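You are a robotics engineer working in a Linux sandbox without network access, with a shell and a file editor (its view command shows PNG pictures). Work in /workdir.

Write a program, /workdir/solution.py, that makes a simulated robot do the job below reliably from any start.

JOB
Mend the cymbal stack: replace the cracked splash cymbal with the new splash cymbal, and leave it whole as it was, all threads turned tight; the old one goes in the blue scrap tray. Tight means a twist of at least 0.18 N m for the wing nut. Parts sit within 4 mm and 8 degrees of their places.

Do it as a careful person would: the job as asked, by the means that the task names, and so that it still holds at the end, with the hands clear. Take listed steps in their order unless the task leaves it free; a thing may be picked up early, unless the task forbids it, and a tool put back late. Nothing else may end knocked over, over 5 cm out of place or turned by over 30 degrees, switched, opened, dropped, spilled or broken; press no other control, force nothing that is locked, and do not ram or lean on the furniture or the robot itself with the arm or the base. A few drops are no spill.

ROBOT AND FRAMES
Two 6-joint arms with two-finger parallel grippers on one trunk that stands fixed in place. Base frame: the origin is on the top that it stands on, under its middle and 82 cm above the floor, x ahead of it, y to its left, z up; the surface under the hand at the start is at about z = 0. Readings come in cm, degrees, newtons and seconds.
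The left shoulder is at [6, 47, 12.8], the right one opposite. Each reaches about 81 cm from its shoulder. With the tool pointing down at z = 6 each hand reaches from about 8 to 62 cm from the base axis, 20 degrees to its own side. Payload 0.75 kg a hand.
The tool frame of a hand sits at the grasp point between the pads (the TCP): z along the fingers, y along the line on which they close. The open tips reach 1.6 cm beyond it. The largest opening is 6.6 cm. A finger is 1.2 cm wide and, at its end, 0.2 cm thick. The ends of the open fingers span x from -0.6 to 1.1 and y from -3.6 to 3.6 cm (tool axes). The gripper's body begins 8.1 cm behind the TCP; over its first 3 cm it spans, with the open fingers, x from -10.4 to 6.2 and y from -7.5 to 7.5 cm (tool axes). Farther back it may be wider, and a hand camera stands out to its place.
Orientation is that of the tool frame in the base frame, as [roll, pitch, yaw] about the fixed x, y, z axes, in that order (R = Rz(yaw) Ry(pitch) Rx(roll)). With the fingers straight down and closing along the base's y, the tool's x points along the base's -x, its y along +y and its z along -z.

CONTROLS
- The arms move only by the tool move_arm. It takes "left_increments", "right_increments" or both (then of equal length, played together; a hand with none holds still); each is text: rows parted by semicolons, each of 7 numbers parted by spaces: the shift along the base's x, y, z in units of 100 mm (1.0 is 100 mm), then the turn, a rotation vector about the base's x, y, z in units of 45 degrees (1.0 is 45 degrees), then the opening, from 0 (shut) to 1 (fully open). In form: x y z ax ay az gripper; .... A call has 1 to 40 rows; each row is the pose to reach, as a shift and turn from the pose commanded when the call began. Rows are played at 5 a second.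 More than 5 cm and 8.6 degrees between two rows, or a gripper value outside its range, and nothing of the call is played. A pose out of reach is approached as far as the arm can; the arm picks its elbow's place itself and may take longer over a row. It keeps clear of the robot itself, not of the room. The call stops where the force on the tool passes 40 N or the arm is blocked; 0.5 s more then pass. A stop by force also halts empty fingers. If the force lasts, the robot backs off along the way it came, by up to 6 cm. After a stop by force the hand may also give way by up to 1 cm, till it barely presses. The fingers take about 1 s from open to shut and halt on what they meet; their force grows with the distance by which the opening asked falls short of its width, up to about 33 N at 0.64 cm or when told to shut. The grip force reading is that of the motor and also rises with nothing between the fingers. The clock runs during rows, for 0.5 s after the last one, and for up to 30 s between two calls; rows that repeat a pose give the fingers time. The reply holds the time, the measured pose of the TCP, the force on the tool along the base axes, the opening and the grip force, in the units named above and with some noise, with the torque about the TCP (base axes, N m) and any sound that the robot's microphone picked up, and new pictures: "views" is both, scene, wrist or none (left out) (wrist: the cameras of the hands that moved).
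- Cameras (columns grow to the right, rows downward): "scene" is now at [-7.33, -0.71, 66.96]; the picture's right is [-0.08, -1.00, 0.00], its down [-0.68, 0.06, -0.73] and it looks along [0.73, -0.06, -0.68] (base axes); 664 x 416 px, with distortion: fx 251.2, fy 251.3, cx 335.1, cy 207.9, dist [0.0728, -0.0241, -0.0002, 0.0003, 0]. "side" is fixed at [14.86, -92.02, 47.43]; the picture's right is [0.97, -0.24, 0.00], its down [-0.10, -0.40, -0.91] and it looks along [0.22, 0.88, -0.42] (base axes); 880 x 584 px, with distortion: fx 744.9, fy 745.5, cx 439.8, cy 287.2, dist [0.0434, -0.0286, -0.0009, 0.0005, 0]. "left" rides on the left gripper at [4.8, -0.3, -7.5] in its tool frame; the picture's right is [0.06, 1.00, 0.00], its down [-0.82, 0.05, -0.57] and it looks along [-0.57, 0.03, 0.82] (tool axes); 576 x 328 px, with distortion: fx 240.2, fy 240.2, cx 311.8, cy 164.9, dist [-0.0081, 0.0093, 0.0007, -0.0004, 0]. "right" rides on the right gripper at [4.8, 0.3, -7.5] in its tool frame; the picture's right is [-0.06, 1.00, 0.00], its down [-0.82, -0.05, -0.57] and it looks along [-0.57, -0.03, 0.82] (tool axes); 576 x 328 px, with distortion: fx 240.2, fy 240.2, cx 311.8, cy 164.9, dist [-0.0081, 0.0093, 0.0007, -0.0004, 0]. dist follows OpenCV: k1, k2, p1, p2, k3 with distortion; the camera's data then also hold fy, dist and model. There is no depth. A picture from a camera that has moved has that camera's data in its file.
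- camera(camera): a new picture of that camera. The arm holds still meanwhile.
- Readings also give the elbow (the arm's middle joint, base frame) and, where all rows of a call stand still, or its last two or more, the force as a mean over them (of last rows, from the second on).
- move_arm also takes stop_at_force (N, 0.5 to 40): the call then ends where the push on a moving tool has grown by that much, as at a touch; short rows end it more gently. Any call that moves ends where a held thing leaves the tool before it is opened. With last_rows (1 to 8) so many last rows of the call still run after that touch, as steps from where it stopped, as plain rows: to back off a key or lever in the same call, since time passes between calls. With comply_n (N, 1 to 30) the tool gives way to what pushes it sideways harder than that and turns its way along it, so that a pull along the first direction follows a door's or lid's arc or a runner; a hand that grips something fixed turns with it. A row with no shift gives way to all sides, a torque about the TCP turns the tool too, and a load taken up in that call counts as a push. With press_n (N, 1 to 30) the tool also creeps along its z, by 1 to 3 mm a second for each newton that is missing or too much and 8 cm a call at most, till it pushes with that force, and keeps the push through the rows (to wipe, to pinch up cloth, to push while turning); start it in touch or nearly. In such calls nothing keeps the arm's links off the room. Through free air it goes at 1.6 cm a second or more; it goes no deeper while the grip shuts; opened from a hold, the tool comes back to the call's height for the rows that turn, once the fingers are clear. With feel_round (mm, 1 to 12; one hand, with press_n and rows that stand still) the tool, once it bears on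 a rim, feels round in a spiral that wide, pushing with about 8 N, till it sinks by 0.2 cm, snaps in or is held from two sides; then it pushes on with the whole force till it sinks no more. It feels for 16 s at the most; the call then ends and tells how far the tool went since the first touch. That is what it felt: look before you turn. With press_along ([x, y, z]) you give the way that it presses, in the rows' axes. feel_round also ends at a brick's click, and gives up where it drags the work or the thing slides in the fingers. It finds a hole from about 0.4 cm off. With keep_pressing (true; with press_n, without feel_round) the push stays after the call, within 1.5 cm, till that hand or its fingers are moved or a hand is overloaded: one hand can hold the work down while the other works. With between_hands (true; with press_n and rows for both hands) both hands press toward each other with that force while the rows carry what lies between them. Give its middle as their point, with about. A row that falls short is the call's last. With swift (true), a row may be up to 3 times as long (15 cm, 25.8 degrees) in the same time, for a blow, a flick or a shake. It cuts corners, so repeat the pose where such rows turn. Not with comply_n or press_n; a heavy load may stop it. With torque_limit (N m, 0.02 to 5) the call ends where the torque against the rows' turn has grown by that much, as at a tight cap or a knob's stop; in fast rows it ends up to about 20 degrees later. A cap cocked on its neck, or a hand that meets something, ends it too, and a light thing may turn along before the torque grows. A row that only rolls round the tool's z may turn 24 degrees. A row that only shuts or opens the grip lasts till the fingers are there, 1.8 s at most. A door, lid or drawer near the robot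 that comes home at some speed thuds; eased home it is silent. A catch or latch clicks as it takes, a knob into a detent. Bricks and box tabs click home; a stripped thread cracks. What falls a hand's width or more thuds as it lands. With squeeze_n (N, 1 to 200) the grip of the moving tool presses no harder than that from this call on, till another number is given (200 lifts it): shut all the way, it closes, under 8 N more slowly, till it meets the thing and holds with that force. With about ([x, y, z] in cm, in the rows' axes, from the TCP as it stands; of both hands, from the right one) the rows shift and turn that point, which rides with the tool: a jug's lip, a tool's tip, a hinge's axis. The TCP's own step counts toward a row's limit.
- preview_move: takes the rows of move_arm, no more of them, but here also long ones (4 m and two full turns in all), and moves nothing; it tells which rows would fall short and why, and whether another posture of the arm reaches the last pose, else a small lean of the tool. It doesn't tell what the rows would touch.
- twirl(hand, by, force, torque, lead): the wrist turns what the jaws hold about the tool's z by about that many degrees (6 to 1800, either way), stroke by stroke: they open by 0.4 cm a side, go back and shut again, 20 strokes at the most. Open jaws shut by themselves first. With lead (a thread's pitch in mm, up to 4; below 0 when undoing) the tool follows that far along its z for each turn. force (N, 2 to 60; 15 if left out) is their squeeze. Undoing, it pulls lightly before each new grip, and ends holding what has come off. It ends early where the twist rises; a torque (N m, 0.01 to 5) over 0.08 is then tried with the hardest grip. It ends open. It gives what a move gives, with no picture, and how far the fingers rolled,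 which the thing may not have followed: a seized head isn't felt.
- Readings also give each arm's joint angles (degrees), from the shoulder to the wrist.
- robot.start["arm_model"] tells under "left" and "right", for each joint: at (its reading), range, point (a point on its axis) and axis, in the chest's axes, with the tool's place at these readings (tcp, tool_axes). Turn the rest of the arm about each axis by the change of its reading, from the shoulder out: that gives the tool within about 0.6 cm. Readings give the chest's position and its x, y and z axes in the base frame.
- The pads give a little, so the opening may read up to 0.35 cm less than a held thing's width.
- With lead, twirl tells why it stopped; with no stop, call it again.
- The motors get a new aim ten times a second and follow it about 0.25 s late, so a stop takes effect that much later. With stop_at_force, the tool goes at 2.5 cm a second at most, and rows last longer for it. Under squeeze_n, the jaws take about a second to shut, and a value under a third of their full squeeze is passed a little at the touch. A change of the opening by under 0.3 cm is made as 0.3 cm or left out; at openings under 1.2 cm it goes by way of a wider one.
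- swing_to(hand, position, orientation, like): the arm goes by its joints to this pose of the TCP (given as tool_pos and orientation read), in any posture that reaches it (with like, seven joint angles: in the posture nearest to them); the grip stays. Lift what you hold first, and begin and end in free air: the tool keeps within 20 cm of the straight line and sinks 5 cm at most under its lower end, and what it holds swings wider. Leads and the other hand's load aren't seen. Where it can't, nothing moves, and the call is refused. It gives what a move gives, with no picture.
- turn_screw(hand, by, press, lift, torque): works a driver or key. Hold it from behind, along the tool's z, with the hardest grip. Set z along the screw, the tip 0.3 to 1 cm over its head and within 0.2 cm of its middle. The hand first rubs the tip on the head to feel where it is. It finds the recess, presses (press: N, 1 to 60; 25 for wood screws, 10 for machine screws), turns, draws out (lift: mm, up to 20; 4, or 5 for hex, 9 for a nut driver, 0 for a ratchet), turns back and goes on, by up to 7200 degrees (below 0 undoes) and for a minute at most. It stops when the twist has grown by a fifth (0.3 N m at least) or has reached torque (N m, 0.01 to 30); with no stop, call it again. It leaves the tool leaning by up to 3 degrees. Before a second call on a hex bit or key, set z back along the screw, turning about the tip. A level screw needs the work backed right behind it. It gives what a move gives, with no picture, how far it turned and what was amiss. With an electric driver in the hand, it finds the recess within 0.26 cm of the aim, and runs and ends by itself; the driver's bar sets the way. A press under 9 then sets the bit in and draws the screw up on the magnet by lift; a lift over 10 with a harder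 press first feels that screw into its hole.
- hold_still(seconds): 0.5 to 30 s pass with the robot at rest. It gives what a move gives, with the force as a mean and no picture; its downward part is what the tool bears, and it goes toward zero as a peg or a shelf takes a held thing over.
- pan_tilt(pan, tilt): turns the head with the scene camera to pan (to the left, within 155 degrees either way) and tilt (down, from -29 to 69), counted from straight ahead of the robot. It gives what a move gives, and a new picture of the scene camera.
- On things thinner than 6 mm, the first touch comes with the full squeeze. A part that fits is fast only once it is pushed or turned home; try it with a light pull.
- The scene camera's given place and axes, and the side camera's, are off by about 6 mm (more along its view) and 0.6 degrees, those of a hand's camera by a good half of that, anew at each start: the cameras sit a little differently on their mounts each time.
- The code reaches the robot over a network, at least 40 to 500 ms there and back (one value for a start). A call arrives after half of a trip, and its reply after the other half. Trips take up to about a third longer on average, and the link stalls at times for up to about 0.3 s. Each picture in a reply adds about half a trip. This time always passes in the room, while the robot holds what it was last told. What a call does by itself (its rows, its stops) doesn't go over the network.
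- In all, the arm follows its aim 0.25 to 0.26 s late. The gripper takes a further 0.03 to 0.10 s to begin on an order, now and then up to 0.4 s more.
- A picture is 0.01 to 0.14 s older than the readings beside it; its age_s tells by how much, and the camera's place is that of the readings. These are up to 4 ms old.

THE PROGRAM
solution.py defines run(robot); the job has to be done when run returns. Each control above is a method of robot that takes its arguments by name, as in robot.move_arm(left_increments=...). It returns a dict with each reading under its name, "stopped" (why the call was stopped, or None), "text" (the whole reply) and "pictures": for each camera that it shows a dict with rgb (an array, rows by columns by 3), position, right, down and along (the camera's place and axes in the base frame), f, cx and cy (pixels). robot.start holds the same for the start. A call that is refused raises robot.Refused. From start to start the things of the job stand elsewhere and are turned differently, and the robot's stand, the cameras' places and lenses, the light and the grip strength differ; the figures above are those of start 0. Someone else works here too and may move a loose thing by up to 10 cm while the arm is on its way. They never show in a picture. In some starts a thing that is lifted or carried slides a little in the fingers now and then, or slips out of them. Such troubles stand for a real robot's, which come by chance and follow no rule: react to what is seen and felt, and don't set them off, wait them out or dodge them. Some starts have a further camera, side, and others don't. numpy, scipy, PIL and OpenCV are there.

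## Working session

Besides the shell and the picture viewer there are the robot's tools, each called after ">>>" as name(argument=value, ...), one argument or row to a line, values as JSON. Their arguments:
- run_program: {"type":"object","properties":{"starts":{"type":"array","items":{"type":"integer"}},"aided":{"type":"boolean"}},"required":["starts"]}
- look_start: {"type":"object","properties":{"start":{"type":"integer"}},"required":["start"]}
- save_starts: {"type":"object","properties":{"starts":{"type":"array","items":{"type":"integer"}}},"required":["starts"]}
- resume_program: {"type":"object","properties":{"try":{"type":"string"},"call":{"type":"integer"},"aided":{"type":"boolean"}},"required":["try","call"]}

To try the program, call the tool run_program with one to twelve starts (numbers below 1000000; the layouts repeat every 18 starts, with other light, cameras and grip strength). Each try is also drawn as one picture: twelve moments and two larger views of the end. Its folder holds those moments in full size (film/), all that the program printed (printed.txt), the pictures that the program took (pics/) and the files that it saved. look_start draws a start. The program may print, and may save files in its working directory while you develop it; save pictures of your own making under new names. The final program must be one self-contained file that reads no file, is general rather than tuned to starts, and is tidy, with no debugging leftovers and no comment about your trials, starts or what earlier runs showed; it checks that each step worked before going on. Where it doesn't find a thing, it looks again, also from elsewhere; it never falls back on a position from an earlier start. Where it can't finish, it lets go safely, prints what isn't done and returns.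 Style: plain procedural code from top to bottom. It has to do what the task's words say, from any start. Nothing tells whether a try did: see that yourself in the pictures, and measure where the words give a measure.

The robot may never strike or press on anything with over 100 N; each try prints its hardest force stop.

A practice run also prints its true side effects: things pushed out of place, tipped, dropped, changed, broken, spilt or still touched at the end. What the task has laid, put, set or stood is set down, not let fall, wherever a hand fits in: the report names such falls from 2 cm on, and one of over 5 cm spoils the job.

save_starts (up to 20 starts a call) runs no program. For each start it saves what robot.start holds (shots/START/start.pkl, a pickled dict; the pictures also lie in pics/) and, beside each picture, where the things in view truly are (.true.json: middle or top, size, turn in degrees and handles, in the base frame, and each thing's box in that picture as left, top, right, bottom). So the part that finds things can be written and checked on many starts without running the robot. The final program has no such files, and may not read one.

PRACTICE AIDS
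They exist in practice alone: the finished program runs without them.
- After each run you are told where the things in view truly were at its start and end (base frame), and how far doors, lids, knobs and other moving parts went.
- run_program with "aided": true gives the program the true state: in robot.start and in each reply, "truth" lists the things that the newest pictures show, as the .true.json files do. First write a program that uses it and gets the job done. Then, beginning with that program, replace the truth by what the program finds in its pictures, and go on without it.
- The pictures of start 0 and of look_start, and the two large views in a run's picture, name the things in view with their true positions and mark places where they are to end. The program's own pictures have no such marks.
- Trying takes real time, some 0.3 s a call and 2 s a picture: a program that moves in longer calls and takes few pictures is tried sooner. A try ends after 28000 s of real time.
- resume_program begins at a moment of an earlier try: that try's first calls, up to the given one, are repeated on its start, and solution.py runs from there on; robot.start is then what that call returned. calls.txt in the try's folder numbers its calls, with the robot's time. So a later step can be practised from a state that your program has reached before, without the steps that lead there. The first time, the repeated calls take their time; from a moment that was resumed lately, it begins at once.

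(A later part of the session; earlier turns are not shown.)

```bash
cd /workdir && cat src/d_see.py src/d_see_parts.py
```

```text
# ------------------------------------------------------------------------------------ seeing

def given_pose(picture):
    return pose_of(picture["position"], axes_from(picture["along"], np.asarray(picture["right"], float)))


def view_of(picture, pose):
    shade = picture["rgb"].astype(np.float32) / 255
    return SimpleNamespace(
        pose=pose, focal=np.array([picture["f"], picture.get("fy", picture["f"])]),
        middle=np.array([picture["cx"], picture["cy"]]), lens=np.asarray(picture.get("dist", np.zeros(5)), float),
        shade=cv2.GaussianBlur(shade, (0, 0), 0.7), light=cv2.GaussianBlur(shade ** 2.2, (0, 0), 0.7),
        covered=np.zeros(shade.shape[:2], np.uint8))


def project(view, points):
    x, y, z = np.moveaxis(carry(inverse(view.pose), points), -1, 0)
    x, y = x / np.maximum(z, 0.01), y / np.maximum(z, 0.01)
    k1, k2, p1, p2, k3 = view.lens
    r2 = np.minimum(x * x + y * y, 3.0)
    scale = 1 + r2 * (k1 + r2 * (k2 + r2 * k3))
    bent = [x * scale + 2 * p1 * x * y + p2 * (r2 + 2 * x * x), y * scale + p1 * (r2 + 2 * y * y) + 2 * p2 * x * y]
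    return np.stack(bent, axis=-1) * view.focal + view.middle


def cover(view, points, margin):
    """Marks the part of the picture that these points span as not to be used."""
    points = points[carry(inverse(view.pose), points)[:, 2] > 0.8]
    if len(points) > 2:
        hull = cv2.convexHull(np.clip(project(view, points), -3000, 3000).round().astype(np.int32))
        cv2.fillConvexPoly(view.covered, hull, 1)
        cv2.polylines(view.covered, [hull], True, 1, 2 * margin)


def cover_robot(cell, view, own=None):
    for arm in cell.arms.values():
        tool = true_tool(arm)
        for side in (1, -1):
            cover(view, carry(tool, finger_points(arm.width, side)), 4 if arm is own else 2)
        if arm is not own:
            cover(view, carry(tool, HAND_POINTS[:20]), 2)
            cover(view, carry(tool, HAND_POINTS[20:]), 2)
            joints = chain(arm, arm.angles)[1]
            box = 3.0 * np.array(list(product((-1, 1), repeat=3)))
            for first, last in ((1, 2), (2, 4)):
                cover(view, np.vstack([joints[first] + box, joints[last] + box]), 2)


def look(cell, name):
    """A new picture, with the camera's true pose as well as it is known."""
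    picture = cell.robot.camera(camera=name)["pictures"][name]
    arm = cell.arms.get(name)
    if arm:
        read = given_pose(picture) @ inverse(arm.mount)
        miss = difference(read, chain(arm, arm.angles)[0])
        slope = jacobian(arm, arm.angles)
        arm.angles = arm.angles + np.linalg.solve(slope.T @ slope + 0.01 * np.eye(6), slope.T @ miss)
        view = view_of(picture, true_camera(arm, arm.angles, arm.errors))
        view.angles = arm.angles
    else:
        view = view_of(picture, cell.head_error @ given_pose(picture))
    cover_robot(cell, view, arm)
    return view


def sample(image, pixels):
    flat = pixels.reshape(-1, 2).astype(np.float32)
    padded = np.vstack([flat, np.zeros((-len(flat) % 1000, 2), np.float32)]).reshape(-1, 1000, 2)
    values = cv2.remap(image, padded, None, cv2.INTER_LINEAR, borderMode=cv2.BORDER_CONSTANT)
    return values.reshape(len(padded) * 1000, -1)[:len(flat)].reshape(*pixels.shape[:-1], -1)


def in_sight(view, points):
    pixels = project(view, points)
    size = np.array(view.covered.shape[::-1])
    seen = ((pixels > 3) & (pixels < size - 4)).all(axis=-1) & (carry(inverse(view.pose), points)[..., 2] > 1)
    columns, rows = np.moveaxis(np.clip(pixels, 0, size - 1).round().astype(int), -1, 0)
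    return seen & (view.covered[rows, columns] == 0)


# An outline is an array of points on edges, each paired with a point a little farther along.

def ring(pose, radius, height=0.0, count=90):
    angles = np.linspace(0, 2 * np.pi, count, endpoint=False)[:, None] + [0, 0.01 / radius]
    return carry(pose, np.stack([radius * np.cos(angles), radius * np.sin(angles), height + 0 * angles], axis=-1))


def segment(first, last, count):
    first, last = np.asarray(first, float), np.asarray(last, float)
    shares = (np.arange(count)[:, None] + 0.5) / count + [0, 0.01 / np.linalg.norm(last - first)]
    return first + shares[..., None] * (last - first)


def rectangle(pose, size, height, count):
    x, y = size[0] / 2, size[1] / 2
    sides = [segment((x * s, -y * s, height), (x * s, y * s, height), count) for s in (1, -1)]
    sides += [segment((x * s, y * s, height), (-x * s, y * s, height), count) for s in (1, -1)]
    return carry(pose, np.vstack(sides))


def behind_disc(eye, points, pose, radius):
    eye, points = carry(inverse(pose), eye), carry(inverse(pose), points)
    share = -eye[2] / (points[:, 2] - eye[2] + 1e-9)
    hits = eye + share[:, None] * (points - eye)
    return (share > 0) & (share < 0.99) & (np.hypot(hits[:, 0], hits[:, 1]) < radius)


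def behind_solid(eye, points, solid):
    rate = (points - eye) @ solid.planes[:, :3].T
    share = -(solid.planes[:, :3] @ eye + solid.planes[:, 3] + 0.04) / (rate + 1e-12)
    return np.where(rate < 0, share, 0).max(axis=1) < np.minimum(np.where(rate < 0, 1, share).min(axis=1), 1)


def behind_part(eye, points, part, pose):
    if part.is_cymbal:
        return behind_disc(eye, points, pose, part.radius) | behind_disc(
            eye, points, pose @ pose_of(UP * 0.7 * part.height), 3.2)
    eye, points = carry(inverse(pose), eye), carry(inverse(pose), points)
    return np.any([behind_solid(eye, points, solid) for solid in part.solids], axis=0)


def unhidden(cell, view, outline, but=None):
    """Drops the points that lie behind a part."""
    for part in cell.parts:
        pose = pose_now(cell, part)
        if pose is not None and part is not but:
            outline = outline[~behind_part(view.pose[:3, 3], outline[:, 0], part, pose)]
    return outline


def silhouette(eye, solid):
    rays = solid.corners - eye
    flat = rays @ axes_from(rays.mean(axis=0), np.array([0.31, 0.57, 0.76]))
    loop = solid.corners[ConvexHull(flat[:, :2] / flat[:, 2:]).vertices]
    sides = np.roll(loop, 1, axis=0) - loop
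    lengths = np.linalg.norm(sides, axis=1)
    counts = 1 + (lengths / 0.25).astype(int)
    side = np.repeat(np.arange(len(loop)), counts)
    shares = (np.arange(len(side)) - (counts.cumsum() - counts)[side] + 0.5) / counts[side]
    return loop[side, None] + (shares[:, None] + [0, 0.01] / lengths[side, None])[..., None] * sides[side, None]


def outline_of(view, part, pose):
    """The edges that the part would show at this pose."""
    if part.is_cymbal:
        return ring(pose, part.radius, count=150)
    eye = carry(inverse(pose), view.pose[:3, 3])
    edges = np.vstack([silhouette(eye, solid) for solid in part.solids] + [part.creases])
    edges = edges[np.sort(np.unique((edges[:, 0] / 0.08).round(), axis=0, return_index=True)[1])]
    return carry(pose, edges[~behind_part(eye, edges[:, 0], part, np.eye(4))])


def holder_of(cell, part):
    return next((arm for arm in cell.arms.values() if arm.held is part), None)


def pose_now(cell, part):
    holder = holder_of(cell, part)
    return true_tool(holder) @ part.in_hand if holder else part.pose


def pixels_and_normals(view, outline):
    pixels = project(view, outline)
    along = pixels[..., 1, :] - pixels[..., 0, :]
    along /= np.linalg.norm(along, axis=-1, keepdims=True) + 1e-12
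    return pixels[..., 0, :], along[..., ::-1] * [1, -1]


def edge_directions(view, blur):
    """Per pixel, the doubled direction of the edge there, as a vector of length up to 1."""
    tone = cv2.GaussianBlur(np.log(view.shade + 0.08), (0, 0), blur)
    gx, gy = cv2.Sobel(tone, -1, 1, 0) / 8, cv2.Sobel(tone, -1, 0, 1) / 8
    energy = (gx * gx + gy * gy).sum(axis=2)
    gain = np.minimum(np.sqrt(energy) * blur / 0.12, 1) / (energy + 1e-9) * (view.covered == 0)
    return np.dstack([(gx * gx - gy * gy).sum(axis=2) * gain, 2 * (gx * gy).sum(axis=2) * gain]).astype(np.float32)


def agreement(field, pixels, normals):
    """How well outlines (along the last axis) lie on edges of their own direction."""
    (a, b), (x, y) = np.moveaxis(sample(field, pixels), -1, 0), np.moveaxis(normals, -1, 0)
    along, strength = a * (x * x - y * y) + b * 2 * x * y, np.sqrt(a * a + b * b)
    return (along + along * along / (strength + 1e-6) - 0.5 * strength).sum(-1)


def moved_points(points, changes, pivot):
    """The points after each of many small motions."""
    turns = np.radians(changes[:, 3:]).reshape(-1, *[1] * (points.ndim - 1), 3)
    once = np.cross(turns, points - pivot)
    return points + changes[:, :3].reshape(turns.shape) + once + np.cross(turns, once) / 2


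def search_outline(view, outline, spread, pivot):
    """The motion, among many likely ones, that lays the outline best on the picture's edges."""
    chance = np.random.default_rng(0)
    outline = outline[::max(1, len(outline) // 160)]
    root = np.linalg.cholesky(spread + 1e-8 * np.eye(6))
    draws = chance.normal(size=(2500, 6)) * 1.2
    for blur, width in ((3.5, 0.35), (2.5, 0.18), (2.0, 0.08), (1.5, 0)):
        scores = agreement(edge_directions(view, blur),
                           *pixels_and_normals(view, moved_points(outline, draws @ root.T, pivot)))
        best = draws[np.argsort(0.1 * (draws ** 2).sum(axis=1) - scores)[:25]]
        draws = np.vstack([best, np.repeat(best, 24, axis=0) + chance.normal(size=(600, 6)) * width])
    return root @ best[0]


def likeness(view, points):
    """Per pixel, how near its tint is to the one that these points have."""
    tint = view.shade / (view.shade.sum(axis=2, keepdims=True) + 0.02)
    points = points[in_sight(view, points)]
    if len(points) < 5:
        return None
    off = tint - np.median(sample(tint, project(view, points)), axis=0)
    return cv2.erode(np.exp(-(off ** 2).sum(axis=2) / 0.06 ** 2), np.ones((3, 3)))


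def nearest_edges(view, pixels, normals, reach, own=None):
    """The offset along each normal to the best edge within reach, and that edge's contrast.

    With own, a picture of likeness, only edges count that have this tint on their inner side.
    """
    offsets = np.arange(-reach - 1, reach + 1.01, 0.5)
    line = pixels[:, None] + offsets[:, None] * normals[:, None]
    beside = normals[:, None, ::-1] * [1, -1]
    light = sum(sample(view.light, line + k * beside) for k in (-1.2, 0, 1.2)) / 3
    steps = np.linalg.norm(light[:, 2:] - light[:, :-2], axis=2)
    contrast = steps / (np.linalg.norm(light[:, 1:-1], axis=2) + 0.02)
    if own is not None:
        inward = normals * np.sign(((pixels.mean(axis=0) - pixels) * normals).sum(axis=1, keepdims=True))
        contrast *= np.minimum(0.1 + 2 * sample(own, line[:, 1:-1] + 3 * inward[:, None])[..., 0], 1)
    peak = (steps[:, 1:-1] >= steps[:, :-2]) & (steps[:, 1:-1] >= steps[:, 2:])
    merit = peak * (np.minimum(contrast, 0.2) + 0.1 * contrast)[:, 1:-1] * np.exp(-0.5 * (offsets[2:-2] / reach) ** 2)
    best, rows = merit.argmax(axis=1) + 1, np.arange(len(pixels))
    a, b, c = steps[rows, best - 1], steps[rows, best], steps[rows, best + 1]
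    fine = np.clip(0.25 * (a - c) / np.minimum(a - 2 * b + c, -1e-9), -0.5, 0.5)
    return offsets[best + 1] + fine, contrast[rows, best] * (merit.max(axis=1) > 0)


def fit_outline(view, outline, spread, pivot, search=True, own=None):
    """Moves the outline onto the picture's edges; spread is the covariance of likely motions.

    Returns the motion, the information that the picture gives on it, and the share and the
    number of the visible points that then lie on an edge.
    """
    change = search_outline(view, outline, spread, pivot) if search and len(outline) else np.zeros(6)
    prior = np.linalg.inv(spread + 1e-8 * np.eye(6))
    for reach, tolerance in ((5, 2.0), (4, 1.5), (3, 1.0), (2, 0.6), (2, 0.4), (2, 0.4), (2, 0.4)):
        moved = carry(nudge(change, pivot), outline)
        moved = moved[in_sight(view, moved[:, 0])]
        if len(moved) < 12:
            return SimpleNamespace(motion=np.eye(4), information=np.zeros((6, 6)), share=0.0, count=0, miss=1.0)
        pixels, normals = pixels_and_normals(view, moved)
        offsets, contrast = nearest_edges(view, pixels, normals, reach, own)
        nudged = project(view, moved_points(moved[:, 0], 1e-3 * np.eye(6), pivot + change[:3]))
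        slope = ((nudged - pixels) * normals).sum(axis=2).T / 1e-3
        step = np.zeros(6)
        for _ in range(4):
            weights = np.minimum(contrast / 0.1, 1) ** 2 / (1 + ((offsets - slope @ step) / tolerance) ** 2) / tolerance
            information = slope.T @ (weights[:, None] * slope)
            step = np.linalg.solve(information + prior, slope.T @ (weights * offsets) - prior @ change)
        change = change + step
    on_edge = (np.abs(offsets) < 0.9) & (contrast > 0.05)
    return SimpleNamespace(motion=nudge(change, pivot), information=information, share=on_edge.mean(),
                           count=on_edge.sum(), miss=np.minimum(np.abs(offsets), 1).mean())


def spread_of(*sizes, axes=np.eye(3)):
    turn = np.kron(np.eye(2), axes)
    return turn @ np.diag(np.array(sizes, float) ** 2) @ turn.T


# ------------------------------------------------------------------------------------- the parts

def solid_of(corners):
    return SimpleNamespace(corners=corners, planes=np.unique(ConvexHull(corners).equations.round(4), axis=0))


def drum(radius, low, high):
    count = 12 + 4 * int(radius * 4)
    return solid_of(np.vstack([ring(np.eye(4), radius, height, count)[:, 0] for height in (low, high)]))


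def circles(*sizes):
    return np.vstack([ring(np.eye(4), radius, height, 12 + 4 * int(radius * 4)) for radius, height in sizes])


def cymbal(name, shape, seat):
    rings = ((1, 0, 18), (0.65, 0.3, 12), (0.3, 0.6, 6), (0.01, 1, 1))
    hull = np.vstack([ring(np.eye(4), out * shape.radius, up * shape.height, count)[:, 0] for out, up, count in rings])
    return SimpleNamespace(name=name, seat=seat, hull=hull, corners=hull, is_cymbal=True, entry=shape.height - 0.1,
                           **vars(shape))


def small_part(name, seat, solids, creases, squeeze):
    corners = np.vstack([solid.corners for solid in solids])
    radius, height = np.hypot(corners[:, 0], corners[:, 1]).max(), corners[:, 2].max()
    hull = np.vstack([ring(np.eye(4), radius, z, 6)[:, 0] for z in np.linspace(0, height, 4)])
    return SimpleNamespace(name=name, seat=seat, hull=hull, corners=corners, is_cymbal=False, entry=0.0, radius=radius,
                           height=height, solids=solids, creases=creases, squeeze=squeeze)


def squashed(part, share):
    """The soft part as it looks when it is pressed to this share of its width."""
    solids = [solid_of(solid.corners * [1, share, 1]) for solid in part.solids]
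    return small_part(part.name, part.seat, solids, part.creases * [1, share, 1], part.squeeze)


def set_up_parts(cell):
    """A part's frame has its origin under its middle and z along its hole; the nut's wings lie along y."""
    wings = [solid_of(np.array(list(product((-0.22, 0.22), (0.83 * y, 2.57 * y), (0.88, 2.7))))) for y in (1, -1)]
    cell.nut = small_part("wing nut", NUT_SEAT, [drum(1.6, 0, 0.5), drum(0.9, 0.5, 2.1)] + wings,
                          circles((0.9, 2.1), (0.435, 2.1), (1.6, 0.5), (1.6, 0), (0.435, 0)), squeeze=200)
    cell.felt = small_part("red felt", FELT_SEAT, [drum(1.7, 0, 2.4)],
                           circles((1.7, 0), (1.7, 2.4), (0.56, 0), (0.56, 2.4)), squeeze=2.5)
    cell.bell = cymbal("bell cymbal", BELL, BELL_RIM)
    cell.cracked = cymbal("cracked splash", SPLASH, SPLASH_RIM)
    cell.new = cymbal("new splash", SPLASH, SPLASH_RIM)
    cell.parts = [cell.nut, cell.bell, cell.felt, cell.cracked, cell.new]
    cell.order = [cell.new, cell.felt, cell.bell, cell.nut]
    cell.tight = False


def on_board(cell, x, y, z):
    return cell.board @ pose_of((x, y, z))


def on_stand(cell, height):
    return on_board(cell, *cell.stand, height)


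def lay_out(cell, board):
    """Puts all things where they belong on a board with this pose."""
    cell.board, cell.stand = board, np.zeros(2)
    cell.tray = on_board(cell, *TRAY_MIDDLE, 0)
    for part in cell.parts:
        part.pose = on_board(cell, *NEW_PEG, NEW_RIM) if part is cell.new else on_stand(cell, part.seat)
        part.last_pose = part.pose


def middle_of(part, pose):
    return carry(pose, UP * part.height / 2)


def entry_of(cell, part):
    """Where the rod enters the part, counted from the rod's foot."""
    return carry(inverse(on_stand(cell, 0)) @ pose_now(cell, part), UP * part.entry)


def round_rod(cell, part):
    x, y, z = entry_of(cell, part)
    return np.hypot(x, y) < 0.7 and 5 < z < ROD_TOP - 0.4


def on_rod(cell, part):
    return part.pose is not None and round_rod(cell, part)


def stack_of(cell):
    return sorted((part for part in cell.parts if on_rod(cell, part)), key=lambda part: part.seat)


def move_stand(cell, shift):
    """Notes that the loose stand has shifted on the board, with all that is on its rod."""
    trace("STAND", cell.stand, shift)  #dev
    stack, cell.stand = stack_of(cell), cell.stand + shift
    for part in stack:
        part.pose = shifted(part.pose, -cell.board[:3, :2] @ entry_of(cell, part)[:2])


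def lean_of(part):
    return angle_between(part.pose[:3, 2], UP)


def lies_on_something(cell, part):
    """Tells whether the nut or the felt has come to rest on a cymbal or in the tray."""
    return part.pose is not None and not on_rod(cell, part) and floor_under(cell, middle_of(part, part.pose)) > MAT_TOP


def in_tray(cell, part):
    if part.pose is None:
        return False
    pose = inverse(cell.tray) @ part.pose
    return np.abs(pose[:2, 3]).max() < 5 and pose[2, 3] < TRAY_FLOOR + 0.7 and angle_between(pose[:3, 2], UP) < 5
```

```bash
cd /workdir && cat src/f_find.py src/h_nut.py
```

```text
# ------------------------------------------------------------------------- finding the parts again

def distinct(cell, view, outline, part):
    """Drops the points of a cymbal's outline that are hidden, or could be mistaken for another cymbal's rim."""
    outline = unhidden(cell, view, outline, but=part)
    for other in resting_cymbals(cell) if part.is_cymbal else []:
        if other is not part:
            rim = project(view, ring(other.pose, other.radius, count=400)[:, 0])
            outline = outline[np.linalg.norm(project(view, outline[:, :1]) - rim, axis=2).min(axis=1) > 3.5]
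    return outline


def fit_part(cell, view, part, guesses, spread, pivot=None, shape=None, search=True):
    """The pose near one of these at which the part lies on the picture's edges, and how well it does."""
    fits = []
    for searching, pose in product((False, True) if search else (False,), guesses):
        middle = middle_of(part, pose) if pivot is None else pivot
        own = likeness(view, ring(pose, 0.6 * part.radius, 0.35 * part.height, 40)[:, 0]) if part is cell.bell else None
        for stage in (searching, False):
            outline = distinct(cell, view, outline_of(view, shape or part, pose), part)
            fit = fit_outline(view, outline, spread, middle, stage, own)
            pose = fit.pose = fit.motion @ pose
        fit.good = fit.share > (0.7 if part.is_cymbal else 0.5) and fit.count > 40
        fit.good &= part is not cell.felt or np.median(redness(view, ring(pose, 1.2, 1.9, 8)[:, 0])) > 0.1
        fits.append(fit)
        if fit.good and fit.share > 0.93:
            break
    fit = max(fits, key=lambda fit: (fit.good, fit.share))
    trace("fit", part.name, carry(inverse(cell.board), fit.pose[:3, 3]), rotation_vector(fit.pose), share=fit.share, n=fit.count, miss=fit.miss)  #dev
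    return fit


def redness(view, points):
    red, green, blue = np.moveaxis(sample(cv2.blur(view.shade, (5, 5)), project(view, points)), -1, 0)
    return (red - 2 * green + blue) / (red + 0.02)


def see_again(cell, view, part, shift=0.4, lean=2.0, guesses=None, share=0.0, count=0):
    """Corrects the pose of a resting part from a picture. Tells whether the part is there."""
    spread = spread_of(shift, shift, 0.2, lean, lean, 0.01 if part.is_cymbal else 10)
    fit = fit_part(cell, view, part, guesses or [part.pose], spread)
    note(cell, "again", view, part, fit.pose)  #dev
    if not fit.good or fit.share < share or fit.count < count:
        return False
    part.pose = part.last_pose = fit.pose
    return True


def see_held(cell, arm):
    """Measures how the part sits in the fingers: a cymbal from the head, the others from the hand."""
    part = arm.held
    view = look(cell, "scene" if part.is_cymbal else arm.name)
    tool = true_tool(arm)
    pivot, pose = carry(tool, UP * 0.6), tool @ part.in_hand
    fits = []
    for wide in (1, 3):
        sizes = (0.3, 0.1, 0.3, 2.0, 2.0, 1.0) if part.is_cymbal else (0.15, 0.03, 0.15, 0.7, 3.0, 1.0)
        spread = spread_of(*np.multiply(sizes, wide), axes=tool[:3, :3])
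        shape = squashed(part, 0.92) if part is cell.felt else part
        fits.append(fit_part(cell, view, part, [pose], spread, pivot, shape))
        if fits[-1].share > 0.8:
            break
    fit = max(fits, key=lambda fit: fit.share)
    if part is cell.felt:
        fits = [fit_part(cell, view, part, [fit.pose], spread, pivot, squashed(part, share), search=False)
                for share in np.arange(0.83, 1.0, 0.02)]
        fit = min(fits, key=lambda fit: fit.miss)
    note(cell, "held", view, part, fit.pose)  #dev
    trace("held change", change_of(inverse(tool) @ fit.pose @ inverse(part.in_hand), part.in_hand[:3, 3]))  #dev
    if fit.good:
        part.in_hand = inverse(tool) @ fit.pose
    return fit.good


def resting_poses(cell, part):
    """The ways in which the part may rest on a flat top, its middle over the origin: upright, lying or upside down."""
    ways = {0: 180, 114: 360, 180: 180} if part is cell.nut else {0: 1, 90: 180} if part is cell.felt else {0: 1}
    for tilt, spins in ways.items():
        for spin in range(0, spins, 15):
            pose = turning(UP * spin) @ turning((0, tilt, 0)) @ pose_of(-UP * part.height / 2)
            yield shifted(pose, -UP * carry(pose, part.corners)[:, 2].min())


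def poses_on_rod(cell, part):
    spins = range(0, 180, 30) if part is cell.nut else [0]
    return [on_stand(cell, part.seat + rise) @ turning(UP * spin) for spin in spins for rise in (0, 0.7)]


def strange_edges(cell, view, on_cymbals):
    """The sharp edges that a hand's picture shows on the open ground, or on the cymbals' faces."""
    pixels = np.dstack(np.indices(view.covered.shape)[::-1, 2::4, 2::4]).reshape(-1, 2)
    rays = np.c_[(pixels - view.middle) / view.focal, np.ones(len(pixels))] @ view.pose[:3, :3].T
    drops = view.pose[2, 3] - np.arange(MAT_TOP, ROD_TOP, 0.5)
    points = view.pose[:3, 3] + np.multiply.outer(drops, rays / np.maximum(-rays[:, 2:], 0.01))
    gaps = obstacle_gaps(cell, points.reshape(-1, 3)).reshape(points.shape[:2]).min(axis=0)
    known = (gaps < 0.6) | (np.abs(off_mat(cell, points[0])) < 1.0) | (rays[:, 2] > -0.4)
    field = edge_directions(view, 1.4)
    field -= 0.7 * cv2.GaussianBlur(field, (0, 0), 4)
    for part in resting_cymbals(cell) if on_cymbals else []:
        known &= ~behind_disc(view.pose[:3, 3], points[0], part.pose, part.radius + 2)
        rim = np.clip(project(view, ring(part.pose, part.radius)[:, 0]), -3000, 3000)
        cv2.polylines(field, [rim.round().astype(np.int32)], True, (0, 0), 9)
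    known = known.reshape(view.covered[2::4, 2::4].shape).astype(np.uint8)
    field[cv2.resize(known, view.covered.shape[::-1], interpolation=cv2.INTER_NEAREST) > 0] = 0
    return field


def ground_at(cell, place):
    """The pose of the surface at this place, which slopes on a cymbal."""
    ways = np.array([heading(azimuth) for azimuth in (0, 90, 180, 270)])
    rises = floor_under(cell, place + UP + 0.1 * ways) - place[2]
    slope = np.where(np.abs(rises) < 0.05, rises / 0.2, 0) @ ways
    return pose_of(place, rotation(np.degrees(cross(slope, UP))))


def telling_places(cell, view, part, field, on_cymbals, reach):
    """Square by square, the free places within reach of the camera at which there is some sign of the part."""
    busy = cv2.blur(np.linalg.norm(field, axis=2), (25, 25))
    square = np.array(list(product(np.arange(0, 6, 0.3), np.arange(0, 6, 0.3), [0.0])))
    for x, y in product(range(-reach, reach, 6), repeat=2):
        places = square + [view.pose[0, 3] + x, view.pose[1, 3] + y, ROD_TOP * on_cymbals]
        places[:, 2] = floor_under(cell, places)
        keep = in_sight(view, places + UP) & (np.linalg.norm(places - view.pose[:3, 3], axis=1) < reach)
        keep &= (obstacle_gaps(cell, places + UP) > 0.7) & (places[:, 0] > 3)
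        keep &= (places[:, 2] > TRAY_FLOOR) == on_cymbals
        for other in resting_cymbals(cell):
            keep &= cylinder_gap(places, other.pose[:3, 3], DOME_RADIUS, 0, ROD_TOP) > 0.5
        if part is cell.felt:
            keep &= redness(view, places + UP * 1.6) > 0.1
        if part is cell.nut:
            keep &= sample(busy, project(view, places + UP))[:, 0] > 0.08
        if keep.any():
            yield places[keep]


def likely_poses(cell, view, part, reach):
    """Tries the part's outline all over a hand's picture. Returns the poses, the likeliest first."""
    guesses, poses = [], list(resting_poses(cell, part))
    for on_cymbals in (False, True):
        field = strange_edges(cell, view, on_cymbals)
        for places in telling_places(cell, view, part, field, on_cymbals, reach):
            ground = ground_at(cell, places[len(places) // 2])
            for pose in poses:
                outline = outline_of(view, part, ground @ pose)
                outline = outline[::1 + len(outline) // 70]
                pixels = project(view, outline[:, 0] + places[:, None] - ground[:3, 3])
                scores = agreement(field, pixels, pixels_and_normals(view, outline)[1]) / len(outline)
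                guesses.append((scores.max(), places[scores.argmax()], pose))
    guesses.sort(key=lambda guess: -guess[0])
    trace("guesses", [(round(float(g[0]), 2), carry(inverse(cell.board), g[1]).round(1).tolist(), round(angle_between(g[2][:3, 2], UP))) for g in guesses[:4]])  #dev
    return [ground_at(cell, place) @ pose for score, place, pose in guesses if score > 0.15]


def look_from(cell, target, distance, turns):
    """A picture of the target by the nearer free hand, or None if no hand can get there."""
    free = [arm for arm in cell.arms.values() if not arm.held]
    free.sort(key=lambda arm: np.linalg.norm(target - arm.points[0]))
    for arm, turn, pitch, roll in product(free, turns, (80, 65, 50, 35), (0, 180)):
        pose = aimed_at(target, tool_axes(azimuth_of(target - arm.points[0]) + turn, pitch, roll), distance, 25)
        if room_at(cell, arm, pose) > 2.5:
            stand_by(cell, other_arm(cell, arm))
            travel(cell, arm, pose, 1.0)
            return look(cell, arm.name)
    return None


def seen_at(cell, part, place):
    """Looks closely at a place, from two sides if need be. Tells whether the part rests there or nearby."""
    for turns in ((0, 30, -30), (60, -60, 90, -90)):
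        view = look_from(cell, place, 13 + 2 * part.radius, turns)
        poses = likely_poses(cell, view, part, 22 + 2 * int(part.radius))[:12] if view else []
        if poses and see_again(cell, view, part, 0.25, 1.0, poses, share=0.61, count=80):
            return True
    return False


def find_part(cell, part):
    """Looks for a part that is not where it was: on the rod, near its last place, on the cymbals, then all over."""
    around, tried = part.last_pose[:3, 3] * [1, 1, 0] + UP, []
    off_stand = np.linalg.norm(around - on_stand(cell, 1)[:3, 3]) > 3
    guesses = [part.last_pose] if part.is_cymbal and off_stand else poses_on_rod(cell, part)
    tops = [middle_of(other, other.pose) for other in resting_cymbals(cell)]
    tops.sort(key=lambda top: np.linalg.norm(top - around))
    grounds = [on_board(cell, x, y, 1)[:3, 3] for x in (-14, 4) for y in (0, -22, 22)]
    stations = list(product(((0, 30, -30), (50, 70), (-50, -70)), [around] + tops[:1]))
    for turns, target in stations + list(product([(0, 30, -30)], grounds + tops[1:])):
        view = look_from(cell, target, 29, turns)
        if view is None:
            continue
        if see_again(cell, view, part, 0.15, 4, guesses, share=0.65):
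            return
        places = [middle_of(part, pose) for pose in likely_poses(cell, view, part, 42)]
        places = [place for place in places if all(np.linalg.norm(place - other) > 3 for other in tried[-4:])]
        if places and seen_at(cell, part, places[0]):
            return
        tried += places[:1]
    raise Unfinished(f"the {part.name} was not found again")


def see_stand(cell):
    """Looks whether the loose stand has been shifted, by its base and the rims of the cymbals on it."""
    move_stand(cell, np.zeros(2))
    view, foot = look(cell, "scene"), on_stand(cell, 0)
    rims = [ring(part.pose, part.radius) for part in stack_of(cell) if part.is_cymbal]
    base = ring(foot, BASE_RADIUS, MAT_TOP, 120)
    near_side = base[(base[:, 0] - foot[:3, 3]) @ unit(foot[:3, 3]) < -1]
    outline = unhidden(cell, view, np.vstack([near_side] + rims))
    fit = fit_outline(view, outline, spread_of(0.6, 0.6, 0.01, 0.01, 0.01, 0.01), foot[:3, 3])
    shift = (inverse(foot) @ fit.motion @ foot)[:2, 3]
    trace("stand", shift, share=fit.share, n=fit.count)  #dev
    if fit.share > 0.8 and fit.count > 40 and np.linalg.norm(shift) > 0.25:
        move_stand(cell, shift)


def see_tray(cell):
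    """Corrects the tray's pose from its blue patch in the head's picture. Tells how far it had moved, or None."""
    view = look(cell, "scene")
    red, _, blue = np.moveaxis(view.shade, -1, 0)
    view.shade = view.light = np.dstack([4 * np.clip((blue - red) / (blue + red + 0.05), 0.05, 0.25)] * 3)
    box = solid_of(np.array(list(product(*[(0.25 - TRAY_WIDTH / 2, TRAY_WIDTH / 2 - 0.25)] * 2, (MAT_TOP, TRAY_TOP)))))
    pose = cell.tray
    for shift, turn in ((4, 10), (0.6, 2)):
        outline = unhidden(cell, view, carry(pose, silhouette(carry(inverse(pose), view.pose[:3, 3]), box))[::2])
        fit = fit_outline(view, outline, spread_of(shift, shift, 0.01, 0.01, 0.01, turn), pose[:3, 3])
        pose = fit.motion @ pose
    trace("tray", difference(pose, cell.tray), share=fit.share, n=fit.count)  #dev
    if fit.share < 0.4 or fit.count < 40:
        return None
    before, cell.tray = cell.tray, pose
    return np.linalg.norm(pose[:3, 3] - before[:3, 3])
# ------------------------------------------------------------------------------- turning the nut

# For long turns the half-open fingers work like a spanner: each pushes one wing round, so they do
# not drag the loose stand about. They meet the wings this many degrees before lining up with them.
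SPANNER_WIDTH, SPANNER_LAG = 3.1, 45


def nut_arm(cell):
    return min(cell.arms.values(), key=lambda arm: np.linalg.norm(cell.board[:3, 3] - arm.points[0]))


def wing_angle(cell, arm, direction, lag=0):
    """The hand's turn, clockwise from straight out, at which it meets the wings with most travel left."""
    turn = azimuth_of(cell.nut.pose[:3, 3] - arm.points[0]) - azimuth_of(cell.nut.pose[:3, 0])
    return direction * ((direction * turn - lag + 90) % 180 - 90)


def over_nut(cell, arm, turn, rise):
    place = cell.nut.pose[:3, 3] + UP * rise
    return pose_of(place, tool_axes(azimuth_of(place - arm.points[0]) - turn, 90, 0))


def see_nut_on_rod(cell, arm):
    """Brings the open hand over the nut and measures where it is and how its wings stand."""
    nut = cell.nut
    travel(cell, arm, over_nut(cell, arm, wing_angle(cell, arm, 1), 7), 1.0)
    view, pose = look(cell, arm.name), nut.pose
    guesses = [pose @ turning(UP * spin) for spin in range(0, 180, 30)]
    fit = fit_part(cell, view, nut, guesses, spread_of(0.3, 0.3, 0.02, 0.5, 0.5, 10))
    if fit.good:
        fit.pose[2, 3] = pose[2, 3]
    else:
        fit = fit_part(cell, view, nut, poses_on_rod(cell, nut), spread_of(0.3, 0.3, 0.2, 0.5, 0.5, 10))
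    note(cell, "again", view, nut, fit.pose)  #dev
    if not fit.good:
        nut.pose = None
        raise Missed("the wing nut is not seen on the rod")
    shift = carry(inverse(on_stand(cell, 0)), fit.pose[:3, 3])[:2]
    if np.linalg.norm(shift) > 0.15:
        move_stand(cell, shift)
    nut.pose = pose_of(fit.pose[:3, 3], rotation(UP * azimuth_of(fit.pose[:3, 0])))


def place_hand(cell, arm, pose):
    """Turns the open hand and sets it at a pose round the nut."""
    if not arm.in_step:
        get_in_step(cell, arm)
    angles = angles_for(arm, pose)
    if angles is None:
        raise Unfinished("the wing nut is out of reach")
    roll_hand(cell, arm, twist_of(arm, angles) - twist_of(arm), 20)
    if np.linalg.norm(true_tool(arm)[:3, 3] - pose[:3, 3]) > 0.6:
        glide(cell, arm, pose, step=0.6)
    settle(cell, arm, pose, (0.1, 0.1, 0.25))


def turn_nut(cell, arm, angle, step, slack=0.0, **options):
    """Rolls the hand, clockwise from above, and keeps track of the nut. Returns how far the nut went."""
    before = twist_of(arm)
    roll_hand(cell, arm, angle, step, **options)
    turned = twist_of(arm) - before
    turned -= np.clip(turned, -slack, slack)
    cell.nut.pose = cell.nut.pose @ shifted(turning(-UP * turned), -UP * THREAD_PITCH * turned / 360)
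    trace("turn", angle, turned, "%.3f" % cell.nut.pose[2, 3], true_tool(arm)[:3, 3] - cell.nut.pose[:3, 3], arm.width, "T", cell.reply[arm.name + "_ft_torque"][2], "F", arm.force[2], cell.reply["stopped"])  #dev
    return abs(turned)


def spin_nut(cell, arm, direction):
    """Turns the nut on by up to half a turn. Tells whether it ran freely."""
    first = wing_angle(cell, arm, direction, SPANNER_LAG) - 20 * direction
    middle = over_nut(cell, arm, 0, 2.8) @ pose_of((-0.15, 0, 0))
    place_hand(cell, arm, middle @ turning(UP * first))
    set_fingers(cell, arm, SPANNER_WIDTH / 6.6, squeeze_n=200)
    angle = 105 * direction - first
    free = turn_nut(cell, arm, angle, 15, 20, torque_limit=0.25) > abs(angle) - 30
    set_fingers(cell, arm, 1.0)
    return free


def grip_wings(cell, arm, direction, rise=2.2):
    place_hand(cell, arm, over_nut(cell, arm, wing_angle(cell, arm, direction), rise))
    set_fingers(cell, arm, 0.0, squeeze_n=cell.nut.squeeze)
    if not 4.8 < arm.width < 5.5:
        leave_nut(cell, arm)
        raise Missed("the fingers missed the nut's wings")


def leave_nut(cell, arm):
    set_fingers(cell, arm, 1.0)
    glide(cell, arm, shifted(true_tool(arm), UP * 5), step=0.7)


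def brace(cell, arm, rise):
    """Aims the hand this far above the nut that it grips, so that it pulls or presses with some newtons."""
    if not arm.in_step:
        get_in_step(cell, arm)
    command = arm.angles - droop(arm, arm.angles) + np.linalg.solve(jacobian(arm, arm.angles), [0, 0, rise, 0, 0, 0])
    send_rows(cell, arm, [(arm.command + command) / 2, command, command], 0.0)


def turn_pressing(cell, arm, angle):
    """Turns the nut while pressing on it, which steadies the stand and eases the thread."""
    grip_wings(cell, arm, np.sign(angle))
    brace(cell, arm, -0.5)
    return turn_nut(cell, arm, angle, 4, torque_limit=0.4)


def draw_off_nut(cell, arm):
    """Pulls lightly at the nut and lifts it off the rod. If it does not come, it is let down again."""
    grip_wings(cell, arm, -1, rise=1.2)
    nut, tool = cell.nut, true_tool(arm)
    glide(cell, arm, shifted(tool, UP * 1.3), step=0.25)
    trace("pull", true_tool(arm)[2, 3] - tool[2, 3], arm.force)  #dev
    if true_tool(arm)[2, 3] < tool[2, 3] + 0.6:
        glide(cell, arm, shifted(tool, -UP * 0.3), step=0.25)
        set_fingers(cell, arm, 1.0)
        return False
    nut.pose[2, 3] = NUT_SEAT + THREAD_LENGTH
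    note_held(arm, nut, inverse(tool) @ nut.pose)
    glide(cell, arm, shifted(tool, UP * (ROD_TOP + 2.5 - NUT_SEAT - THREAD_LENGTH)), step=0.3)
    see_held(cell, arm)
    return True


def unscrew_nut(cell, arm):
    """Turns the nut up to the end of its thread and takes it off."""
    see_nut_on_rod(cell, arm)
    cell.tight, easy = False, cell.nut.pose[2, 3] > NUT_SEAT + 0.1
    for _ in range(30):
        if easy:
            easy = spin_nut(cell, arm, -1)
        else:
            easy = turn_pressing(cell, arm, -60) > 50 and cell.nut.pose[2, 3] > NUT_SEAT
            set_fingers(cell, arm, 1.0)
        if cell.nut.pose[2, 3] > NUT_SEAT + THREAD_LENGTH + 0.09 and draw_off_nut(cell, arm):
            return
    leave_nut(cell, arm)
    raise Missed("the wing nut does not come loose")


def twist_borne(cell, arm, direction):
    """Tries to turn the gripped nut by a few degrees. Returns the twist that this took."""
    turned, twist = 0.0, 0.0
    for _ in range(8):
        turned += turn_nut(cell, arm, (1.0 if twist > 0.2 else 2.0) * direction, 2, rests=2)
        twist = direction * cell.reply[arm.name + "_ft_torque"][2]
        if twist > FIRM + 0.03 or turned > 2.5:
            break
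    return twist


def nut_is_firm(cell, arm):
    """A tight nut resists both ways. It is drawn up for this test, as pressing on it eases its thread."""
    brace(cell, arm, 0.35)
    firm = twist_borne(cell, arm, -1) > FIRM and twist_borne(cell, arm, 1) > FIRM
    trace("FIRM", "%.3f" % cell.nut.pose[2, 3], firm, arm.force[2])  #dev
    brace(cell, arm, 0)
    set_fingers(cell, arm, 1.0)
    return firm


def ease_off_nut(cell, arm):
    """Two turns back let the stack spring up, so that the nut can bed down on it anew."""
    for _ in range(4):
        spin_nut(cell, arm, -1)
    leave_nut(cell, arm)


def tighten_nut(cell, arm):
    """Spins the nut down to the stack, then turns it on in short strokes until it is firm twice running."""
    stand_by(cell, other_arm(cell, arm))
    see_nut_on_rod(cell, arm)
    if cell.nut.pose[2, 3] > NUT_SEAT + 0.08:
        while cell.nut.pose[2, 3] > NUT_SEAT + 0.08 and spin_nut(cell, arm, 1):
            pass
        leave_nut(cell, arm)
        where(cell, "down")  #dev
        see_nut_on_rod(cell, arm)
    firm = 0
    while firm < 2 and cell.nut.pose[2, 3] > NUT_SEAT - 0.4:
        stalled = turn_pressing(cell, arm, 15 if firm else 45) < 10
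        firm = firm + 1 if nut_is_firm(cell, arm) else 0
        where(cell, "stroke")  #dev
        if stalled and not firm:
            ease_off_nut(cell, arm)
            raise Missed("the wing nut caught before it was tight")
    leave_nut(cell, arm)
    cell.tight = firm == 2
    if not cell.tight:
        raise Unfinished("the wing nut does not get tight")
```

```bash
cd /workdir && cat src/e_learn.py; cat xt.py; cat x21.py; cat devtrace.py
```

```text
# ----------------------------------------------------- finding the board, learning the arms' errors

def mat_outline(cell):
    return rectangle(on_board(cell, *MAT_MIDDLE, 0), MAT_SIZE, MAT_TOP - 0.08, 28)


def landmarks(cell, view):
    """The edges of the mat and the rims of the cymbals that rest at known places."""
    mat = mat_outline(cell)
    mat = mat[~behind_disc(view.pose[:3, 3], mat[:, 0], cell.tray @ pose_of(UP * TRAY_TOP), 13.5)]
    rims = [ring(part.pose, part.radius) for part in resting_cymbals(cell)]
    return unhidden(cell, view, np.vstack([mat] + rims))


def find_board_in(cell, view):
    """Looks for the stack's two rims on a grid of places, then for the board's turn about them."""
    field = edge_directions(view, 2.0)
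    rims = np.vstack([ring(np.eye(4), BELL.radius, BELL_RIM, 30), ring(np.eye(4), SPLASH.radius, SPLASH_RIM, 30)])
    places = np.array(list(product(np.arange(12, 60, 0.7), np.arange(-35, 35, 0.7), [0.0])))
    scores = agreement(field, *pixels_and_normals(view, rims + places[:, None, None]))
    guesses = []
    for _ in range(4):
        place = places[scores.argmax()]
        scores[np.linalg.norm(places - place, axis=1) < 4] = -np.inf
        for yaw in np.arange(-45, 45, 1.0):
            lay_out(cell, pose_of(place, rotation(UP * yaw)))
            guesses.append((agreement(field, *pixels_and_normals(view, landmarks(cell, view))), cell.board))
    lay_out(cell, max(guesses, key=lambda guess: guess[0])[1])
    fit = fit_outline(view, landmarks(cell, view), spread_of(0.6, 0.6, 0.6, 0.6, 0.6, 1.0), cell.board[:3, 3])
    if fit.share < 0.6 or fit.count < 150:
        return False
    seen = fit.motion @ cell.board
    levelling = turning(np.degrees(cross(seen[:3, 2], UP)), view.pose[:3, 3])
    cell.head_error = shifted(levelling, -UP * (levelling @ seen)[2, 3])
    lay_out(cell, cell.head_error @ seen)
    view.pose = cell.head_error @ view.pose
    return True


def find_board(cell):
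    for pan, tilt in ((0, 55), (15, 50), (-15, 50), (0, 42), (0, 65)):
        take_readings(cell, cell.robot.pan_tilt(pan=pan, tilt=tilt))
        cell.head_error = np.eye(4)
        view = look(cell, "scene")
        cell.mast_top = view.pose[:3, 3] - [2, 0, 0]
        if find_board_in(cell, view):
            return view
    raise Unfinished("the cymbal stack was not found")


def camera_slope(arm, angles, pivot):
    """How the camera moves with each of the arm's errors, as a motion about the pivot."""
    back = inverse(true_camera(arm, angles, arm.errors))
    return np.column_stack([change_of(true_camera(arm, angles, arm.errors + 1e-3 * e) @ back, pivot) / 1e-3
                            for e in np.eye(len(ERROR_SIZE))])


# What a single picture's pose may differ by from the arm's model.
JITTER = spread_of(0.04, 0.04, 0.04, 0.08, 0.08, 0.08)


def refit_errors(arm):
    for _ in range(3):
        information, pull = np.diag(ERROR_SIZE ** -2.0), -arm.errors / ERROR_SIZE ** 2
        for angles, camera, pivot, weight in arm.sightings:
            miss = change_of(camera @ inverse(true_camera(arm, angles, arm.errors)), pivot)
            slope = camera_slope(arm, angles, pivot)
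            trust = 1 / (1 + miss @ weight @ miss / 40) if len(arm.sightings) > 3 else 1
            information += trust * slope.T @ weight @ slope
            pull += trust * slope.T @ weight @ miss
        arm.errors, arm.spread = arm.errors + np.linalg.solve(information, pull), np.linalg.inv(information)


def learn_from(cell, arm, view):
    """Fits a hand camera's picture to the landmarks and improves the arm's model with it."""
    pivot = true_tool(arm, view.angles)[:3, 3]
    slope = camera_slope(arm, view.angles, pivot)
    spread = slope @ arm.spread @ slope.T + 16 * JITTER
    for stage in range(2):
        fit = fit_outline(view, landmarks(cell, view), spread * (1, 4)[stage], pivot, search=stage == 0)
        if fit.share < 0.65 or fit.count < 80:
            view.pose = true_camera(arm, view.angles, arm.errors)
            print("rejected", fit.share, fit.count)  #dev
            return False
        view.pose = inverse(fit.motion) @ view.pose
    weight = np.linalg.inv(np.linalg.inv(fit.information + 1e-3 * np.eye(6)) + JITTER)
    trace("learn", arm.name, miss=change_of(view.pose @ inverse(true_camera(arm, view.angles, arm.errors)), pivot), share=fit.share, count=fit.count)  #dev
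    arm.sightings.append((view.angles, view.pose, pivot, weight))
    refit_errors(arm)
    return True


def aimed_at(target, axes, distance, aside=20.0):
    """The tool pose with these axes whose camera sees the target above the fingertips."""
    sight = axes @ [-np.sin(np.radians(aside)), 0, np.cos(np.radians(aside))]
    return pose_of(target - distance * sight - axes @ [4.8, 0, -7.5], axes)


def rest_pose(arm):
    return pose_of((24, 37 * arm.side, 30), tool_axes(0, 90, 0))


def learn_arm(cell, arm):
    """Looks at the cymbals from many postures, like those that the work needs."""
    stack = on_board(cell, 0, 0, 7)[:3, 3]
    outward = azimuth_of(stack - arm.points[0])
    inward = -90 * arm.side
    beside = on_board(cell, *(NEW_PEG if arm.side > 0 else (0, -8)), 5)[:3, 3]
    stations = [(stack, (outward, 75, 0), 30), (stack, (outward, 85, 100), 22), (stack, (outward, 85, -100), 22),
                (stack, (inward, 55, 90), 24), (stack, (inward, 30, 90 * -arm.side), 28),
                (beside, (inward, 40, 90 * -arm.side), 26), (beside, (inward, 45, 90 * arm.side), 24),
                (stack, (inward, 35, 90 * arm.side), 24), (stack, (outward, 60, 160), 24),
                (stack, (outward + 40 * arm.side, 65, 0), 22)]
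    for target, (azimuth, pitch, roll), distance in stations:
        for farther, lean in product((0, 4, 8), (0, -12, 12, -25)):
            pose = aimed_at(target, tool_axes(azimuth, pitch + lean, roll), distance + farther)
            if room_at(cell, arm, pose) > 3.5:
                travel(cell, arm, pose)
                learn_from(cell, arm, look(cell, arm.name))
                break
    if len(arm.sightings) < 5:
        raise Unfinished(f"the {arm.name} hand's camera does not make out the cymbals")


def where(cell,tag):
    if not truth_of('wing nut'): return
    look(cell,nut_arm(cell).name); t=truth_of('wing nut'); b=truth_of('bell cymbal'); s=truth_of('cymbal stand')
    trace('WHERE',tag,t['yaw'],'d %.0f'%((t['yaw']-azimuth_of(cell.nut.pose[:3,1])+90)%180-90),t['centre'],'bell',b['centre'],b['foot_top_z'],b['yaw'],b['tilt'],'stand',s['centre'],s['yaw'])
def run(robot):
    global travel
    robot = Logged(robot)
    cell = SimpleNamespace(robot=robot, setbacks=0)
    set_up(cell)
    rng=np.random.default_rng(int(abs(robot.start['pictures']['scene']['f'])*1e4)%100000)
    real=travel; todo=[(rng.choice(['nut','nut','felt']),rng.choice(['park','put_on_rod']),rng.uniform(.1,.85))] if robot.start['time_s']<1 else []
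    def dropping(cell,arm,pose,opening=None):
        if todo and arm.held is getattr(cell,todo[0][0]) and sys._getframe(1).f_code.co_name==todo[0][1]:
            what=todo.pop()
            if not arm.in_step: get_in_step(cell,arm)
            corners=route(cell,arm,angles_for(arm,pose))
            path=sum((in_rows(arm,a,b,2.0) for a,b in zip([arm.angles]+corners,corners)),[])
            k=max(1,int(len(path)*what[2])); play(cell,arm,path[:k])
            trace('DROP',*what,carry(inverse(cell.board),pose_now(cell,arm.held)[:3,3]))
            part=arm.held; o=loose(arm); let_go(arm,None); set_fingers(cell,arm,o,rows=6); play(cell,arm,path[k:],0.0)
            part.last_pose=true_tool(arm)@part.in_hand
            raise Missed('dropped on purpose')
        return real(cell,arm,pose,opening)
    travel=dropping
    try:
        mend(cell)
        print("Done")
    except Unfinished as trouble:
        put_everything_down(cell)
        print(f"Stopped, because {trouble}. Not done: {'; '.join(things_left(cell)) or 'the last check'}.")
import pickle, copy, numpy as np, cv2
np.set_printoptions(precision=2,suppress=True,linewidth=200)
__all__=['trace','Logged','truth_of','snap','dump']
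STATE={'n':0,'f':None,'t':0,'truth':{},'k':0}
def fmt(v):
    if isinstance(v,np.ndarray): return np.array2string(v.astype(float),precision=2,suppress_small=True,max_line_width=400).replace('\n','')
    if isinstance(v,(float,np.floating)): return f'{v:.2f}'
    return str(v)
def trace(*a,**k):
    if STATE['f'] is None: STATE['f']=open('trace.txt','w')
    print(STATE['n'],f"t{STATE['t']:.0f}",*[fmt(v) for v in a],*[f'{n}={fmt(v)}' for n,v in k.items()],file=STATE['f'],flush=True)
def truth_of(name): return STATE['truth'].get(name)
def dump(tag,obj):
    pickle.dump(obj,open(f"d_{STATE['n']:04d}_{tag}.pkl",'wb'))
def snap(tag,view,pixels=None):
    im=(np.clip(view.shade,0,1)[:,:,::-1]*255).astype(np.uint8); im=cv2.resize(im,None,fx=2,fy=2,interpolation=cv2.INTER_CUBIC)
    if pixels is not None:
        for u,v in np.reshape(pixels,(-1,2)):
            if abs(u)<3000 and abs(v)<3000: cv2.circle(im,(int(round(2*u+.5)),int(round(2*v+.5))),1,(255,0,255),-1)
    STATE['k']+=1; cv2.imwrite(f"s_{STATE['n']:04d}_{STATE['k']}_{tag}.jpg",im)
class Logged:
    def __init__(s,robot):
        s._r=robot; s.start=robot.start; s.Refused=robot.Refused
        s._f=open('log.pkl','wb'); s._dump('start',{},robot.start)
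    def _dump(s,name,kw,r):
        d={k:v for k,v in r.items() if k!='pictures'}
        d['pictures']={c:{a:b for a,b in p.items() if a!='rgb'} for c,p in r.get('pictures',{}).items()}
        STATE['t']=r.get('time_s',STATE['t'])
        if 'left_joint angles' in r: STATE['q']=(r['left_joint angles'],r['right_joint angles'])
        if r.get('pictures'):
            for t in r.get('truth') or []: STATE['truth'][t['name']]=t
        if r.get('stopped'): trace('STOPPED',name,r['stopped'])
        extra=[l for l in r['text'].splitlines() if not l.startswith(('left_','right_','chest','head','time_s','taken','left joints allow','right joints allow'))]
        if extra and not r.get('stopped'): trace('TEXT',name,' | '.join(extra)[:400])
        pickle.dump((STATE['n'],name,kw,d),s._f); s._f.flush()
    def __getattr__(s,name):
        def call(**kw):
            STATE['n']+=1
            r=getattr(s._r,name)(**kw); s._dump(name,kw,r); return r
        return call
__all__+=['checkpoint','restore']
def checkpoint(cell,tag):
    d={k:v for k,v in vars(cell).items() if k not in('robot','reply')}
    if tag=='step':
        return pickle.dump((STATE['n'],d,STATE['q'],STATE.get('S')),open(f"c_{STATE['n']}_{STATE['t']:.1f}.pkl",'wb'))
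    pickle.dump((STATE['n'],d),open(f"c_{tag}.pkl",'wb')); trace('CHECKPOINT',tag)
__all__+=['resumed']
def resumed(cell):
    import glob
    start=cell.robot.start
    if start['time_s']<1: return False
    found=[pickle.load(open(f,'rb')) for f in sorted(glob.glob("/workdir/runs/*/c_[0-9]*_*.pkl"))[::-1] if -.3<start['time_s']-float(f.split('_')[-1][:-4])<3]
    n,d,q,S=min(found,key=lambda c:round(sum(np.abs(c[1]['arms'][h].angles-np.array(a)[[0,1,3,4,5,6]]).sum() for h,a in zip(('left','right'),STATE['q']))))
    STATE['n']=n
    if S is not None: STATE['S']=S
    vars(cell).update(d); cell.reply=start
    vars(cell).setdefault('stand',np.zeros(2)); vars(cell).setdefault('tight',False); vars(cell).setdefault('order',[cell.new,cell.felt,cell.bell,cell.nut])
    import sys
    G=sys._getframe(1).f_globals; fresh=type(cell)(); G['set_up_parts'](fresh)
    for old,new in zip(cell.parts,fresh.parts):
        vars(old).update(vars(new))
        if not hasattr(old,'last_pose'): old.last_pose=G['pose_of'](old.last_place)
    return True
def restore(robot,run,tag):
    from types import SimpleNamespace
    n,d=pickle.load(open(f"/workdir/runs/{run}/c_{tag}.pkl",'rb')); STATE['n']=n
    return SimpleNamespace(robot=Logged(robot),reply=robot.start,**d)
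__all__+=['note']
NAMES={'wing nut':'wing nut','red felt':'thick felt','bell cymbal':'bell cymbal','cracked splash':'cracked splash cymbal','new splash':'new splash cymbal'}
def note(cell,tag,view,part,pose):
    t=STATE['truth'].get(NAMES[part.name]); st=STATE['truth'].get('cymbal stand')
    if 'S' not in STATE and st: STATE['S']=np.array([*st['centre'][:2],0])
    if t and 'S' in STATE:
        true=np.array(t['centre'])-STATE['S']
        est=None if pose is None else pose[:3,3]+pose[:3,2]*(part.height/2+.02)-cell.board[:3,3]
        trace('NOTE',tag,part.name,'true',true,'tilt',t.get('tilt'),'yaw',t.get('yaw'),'err',None if est is None else est-true)
    v=dict(vars(view)); v['shade']=(v['shade']*255).round().astype(np.uint8); del v['light']
    STATE['k']+=1
    pickle.dump((v,part.name,pose,t,cell.board),open(f"n_{STATE['n']:04d}_{STATE['k']}_{tag}.pkl",'wb'))
```

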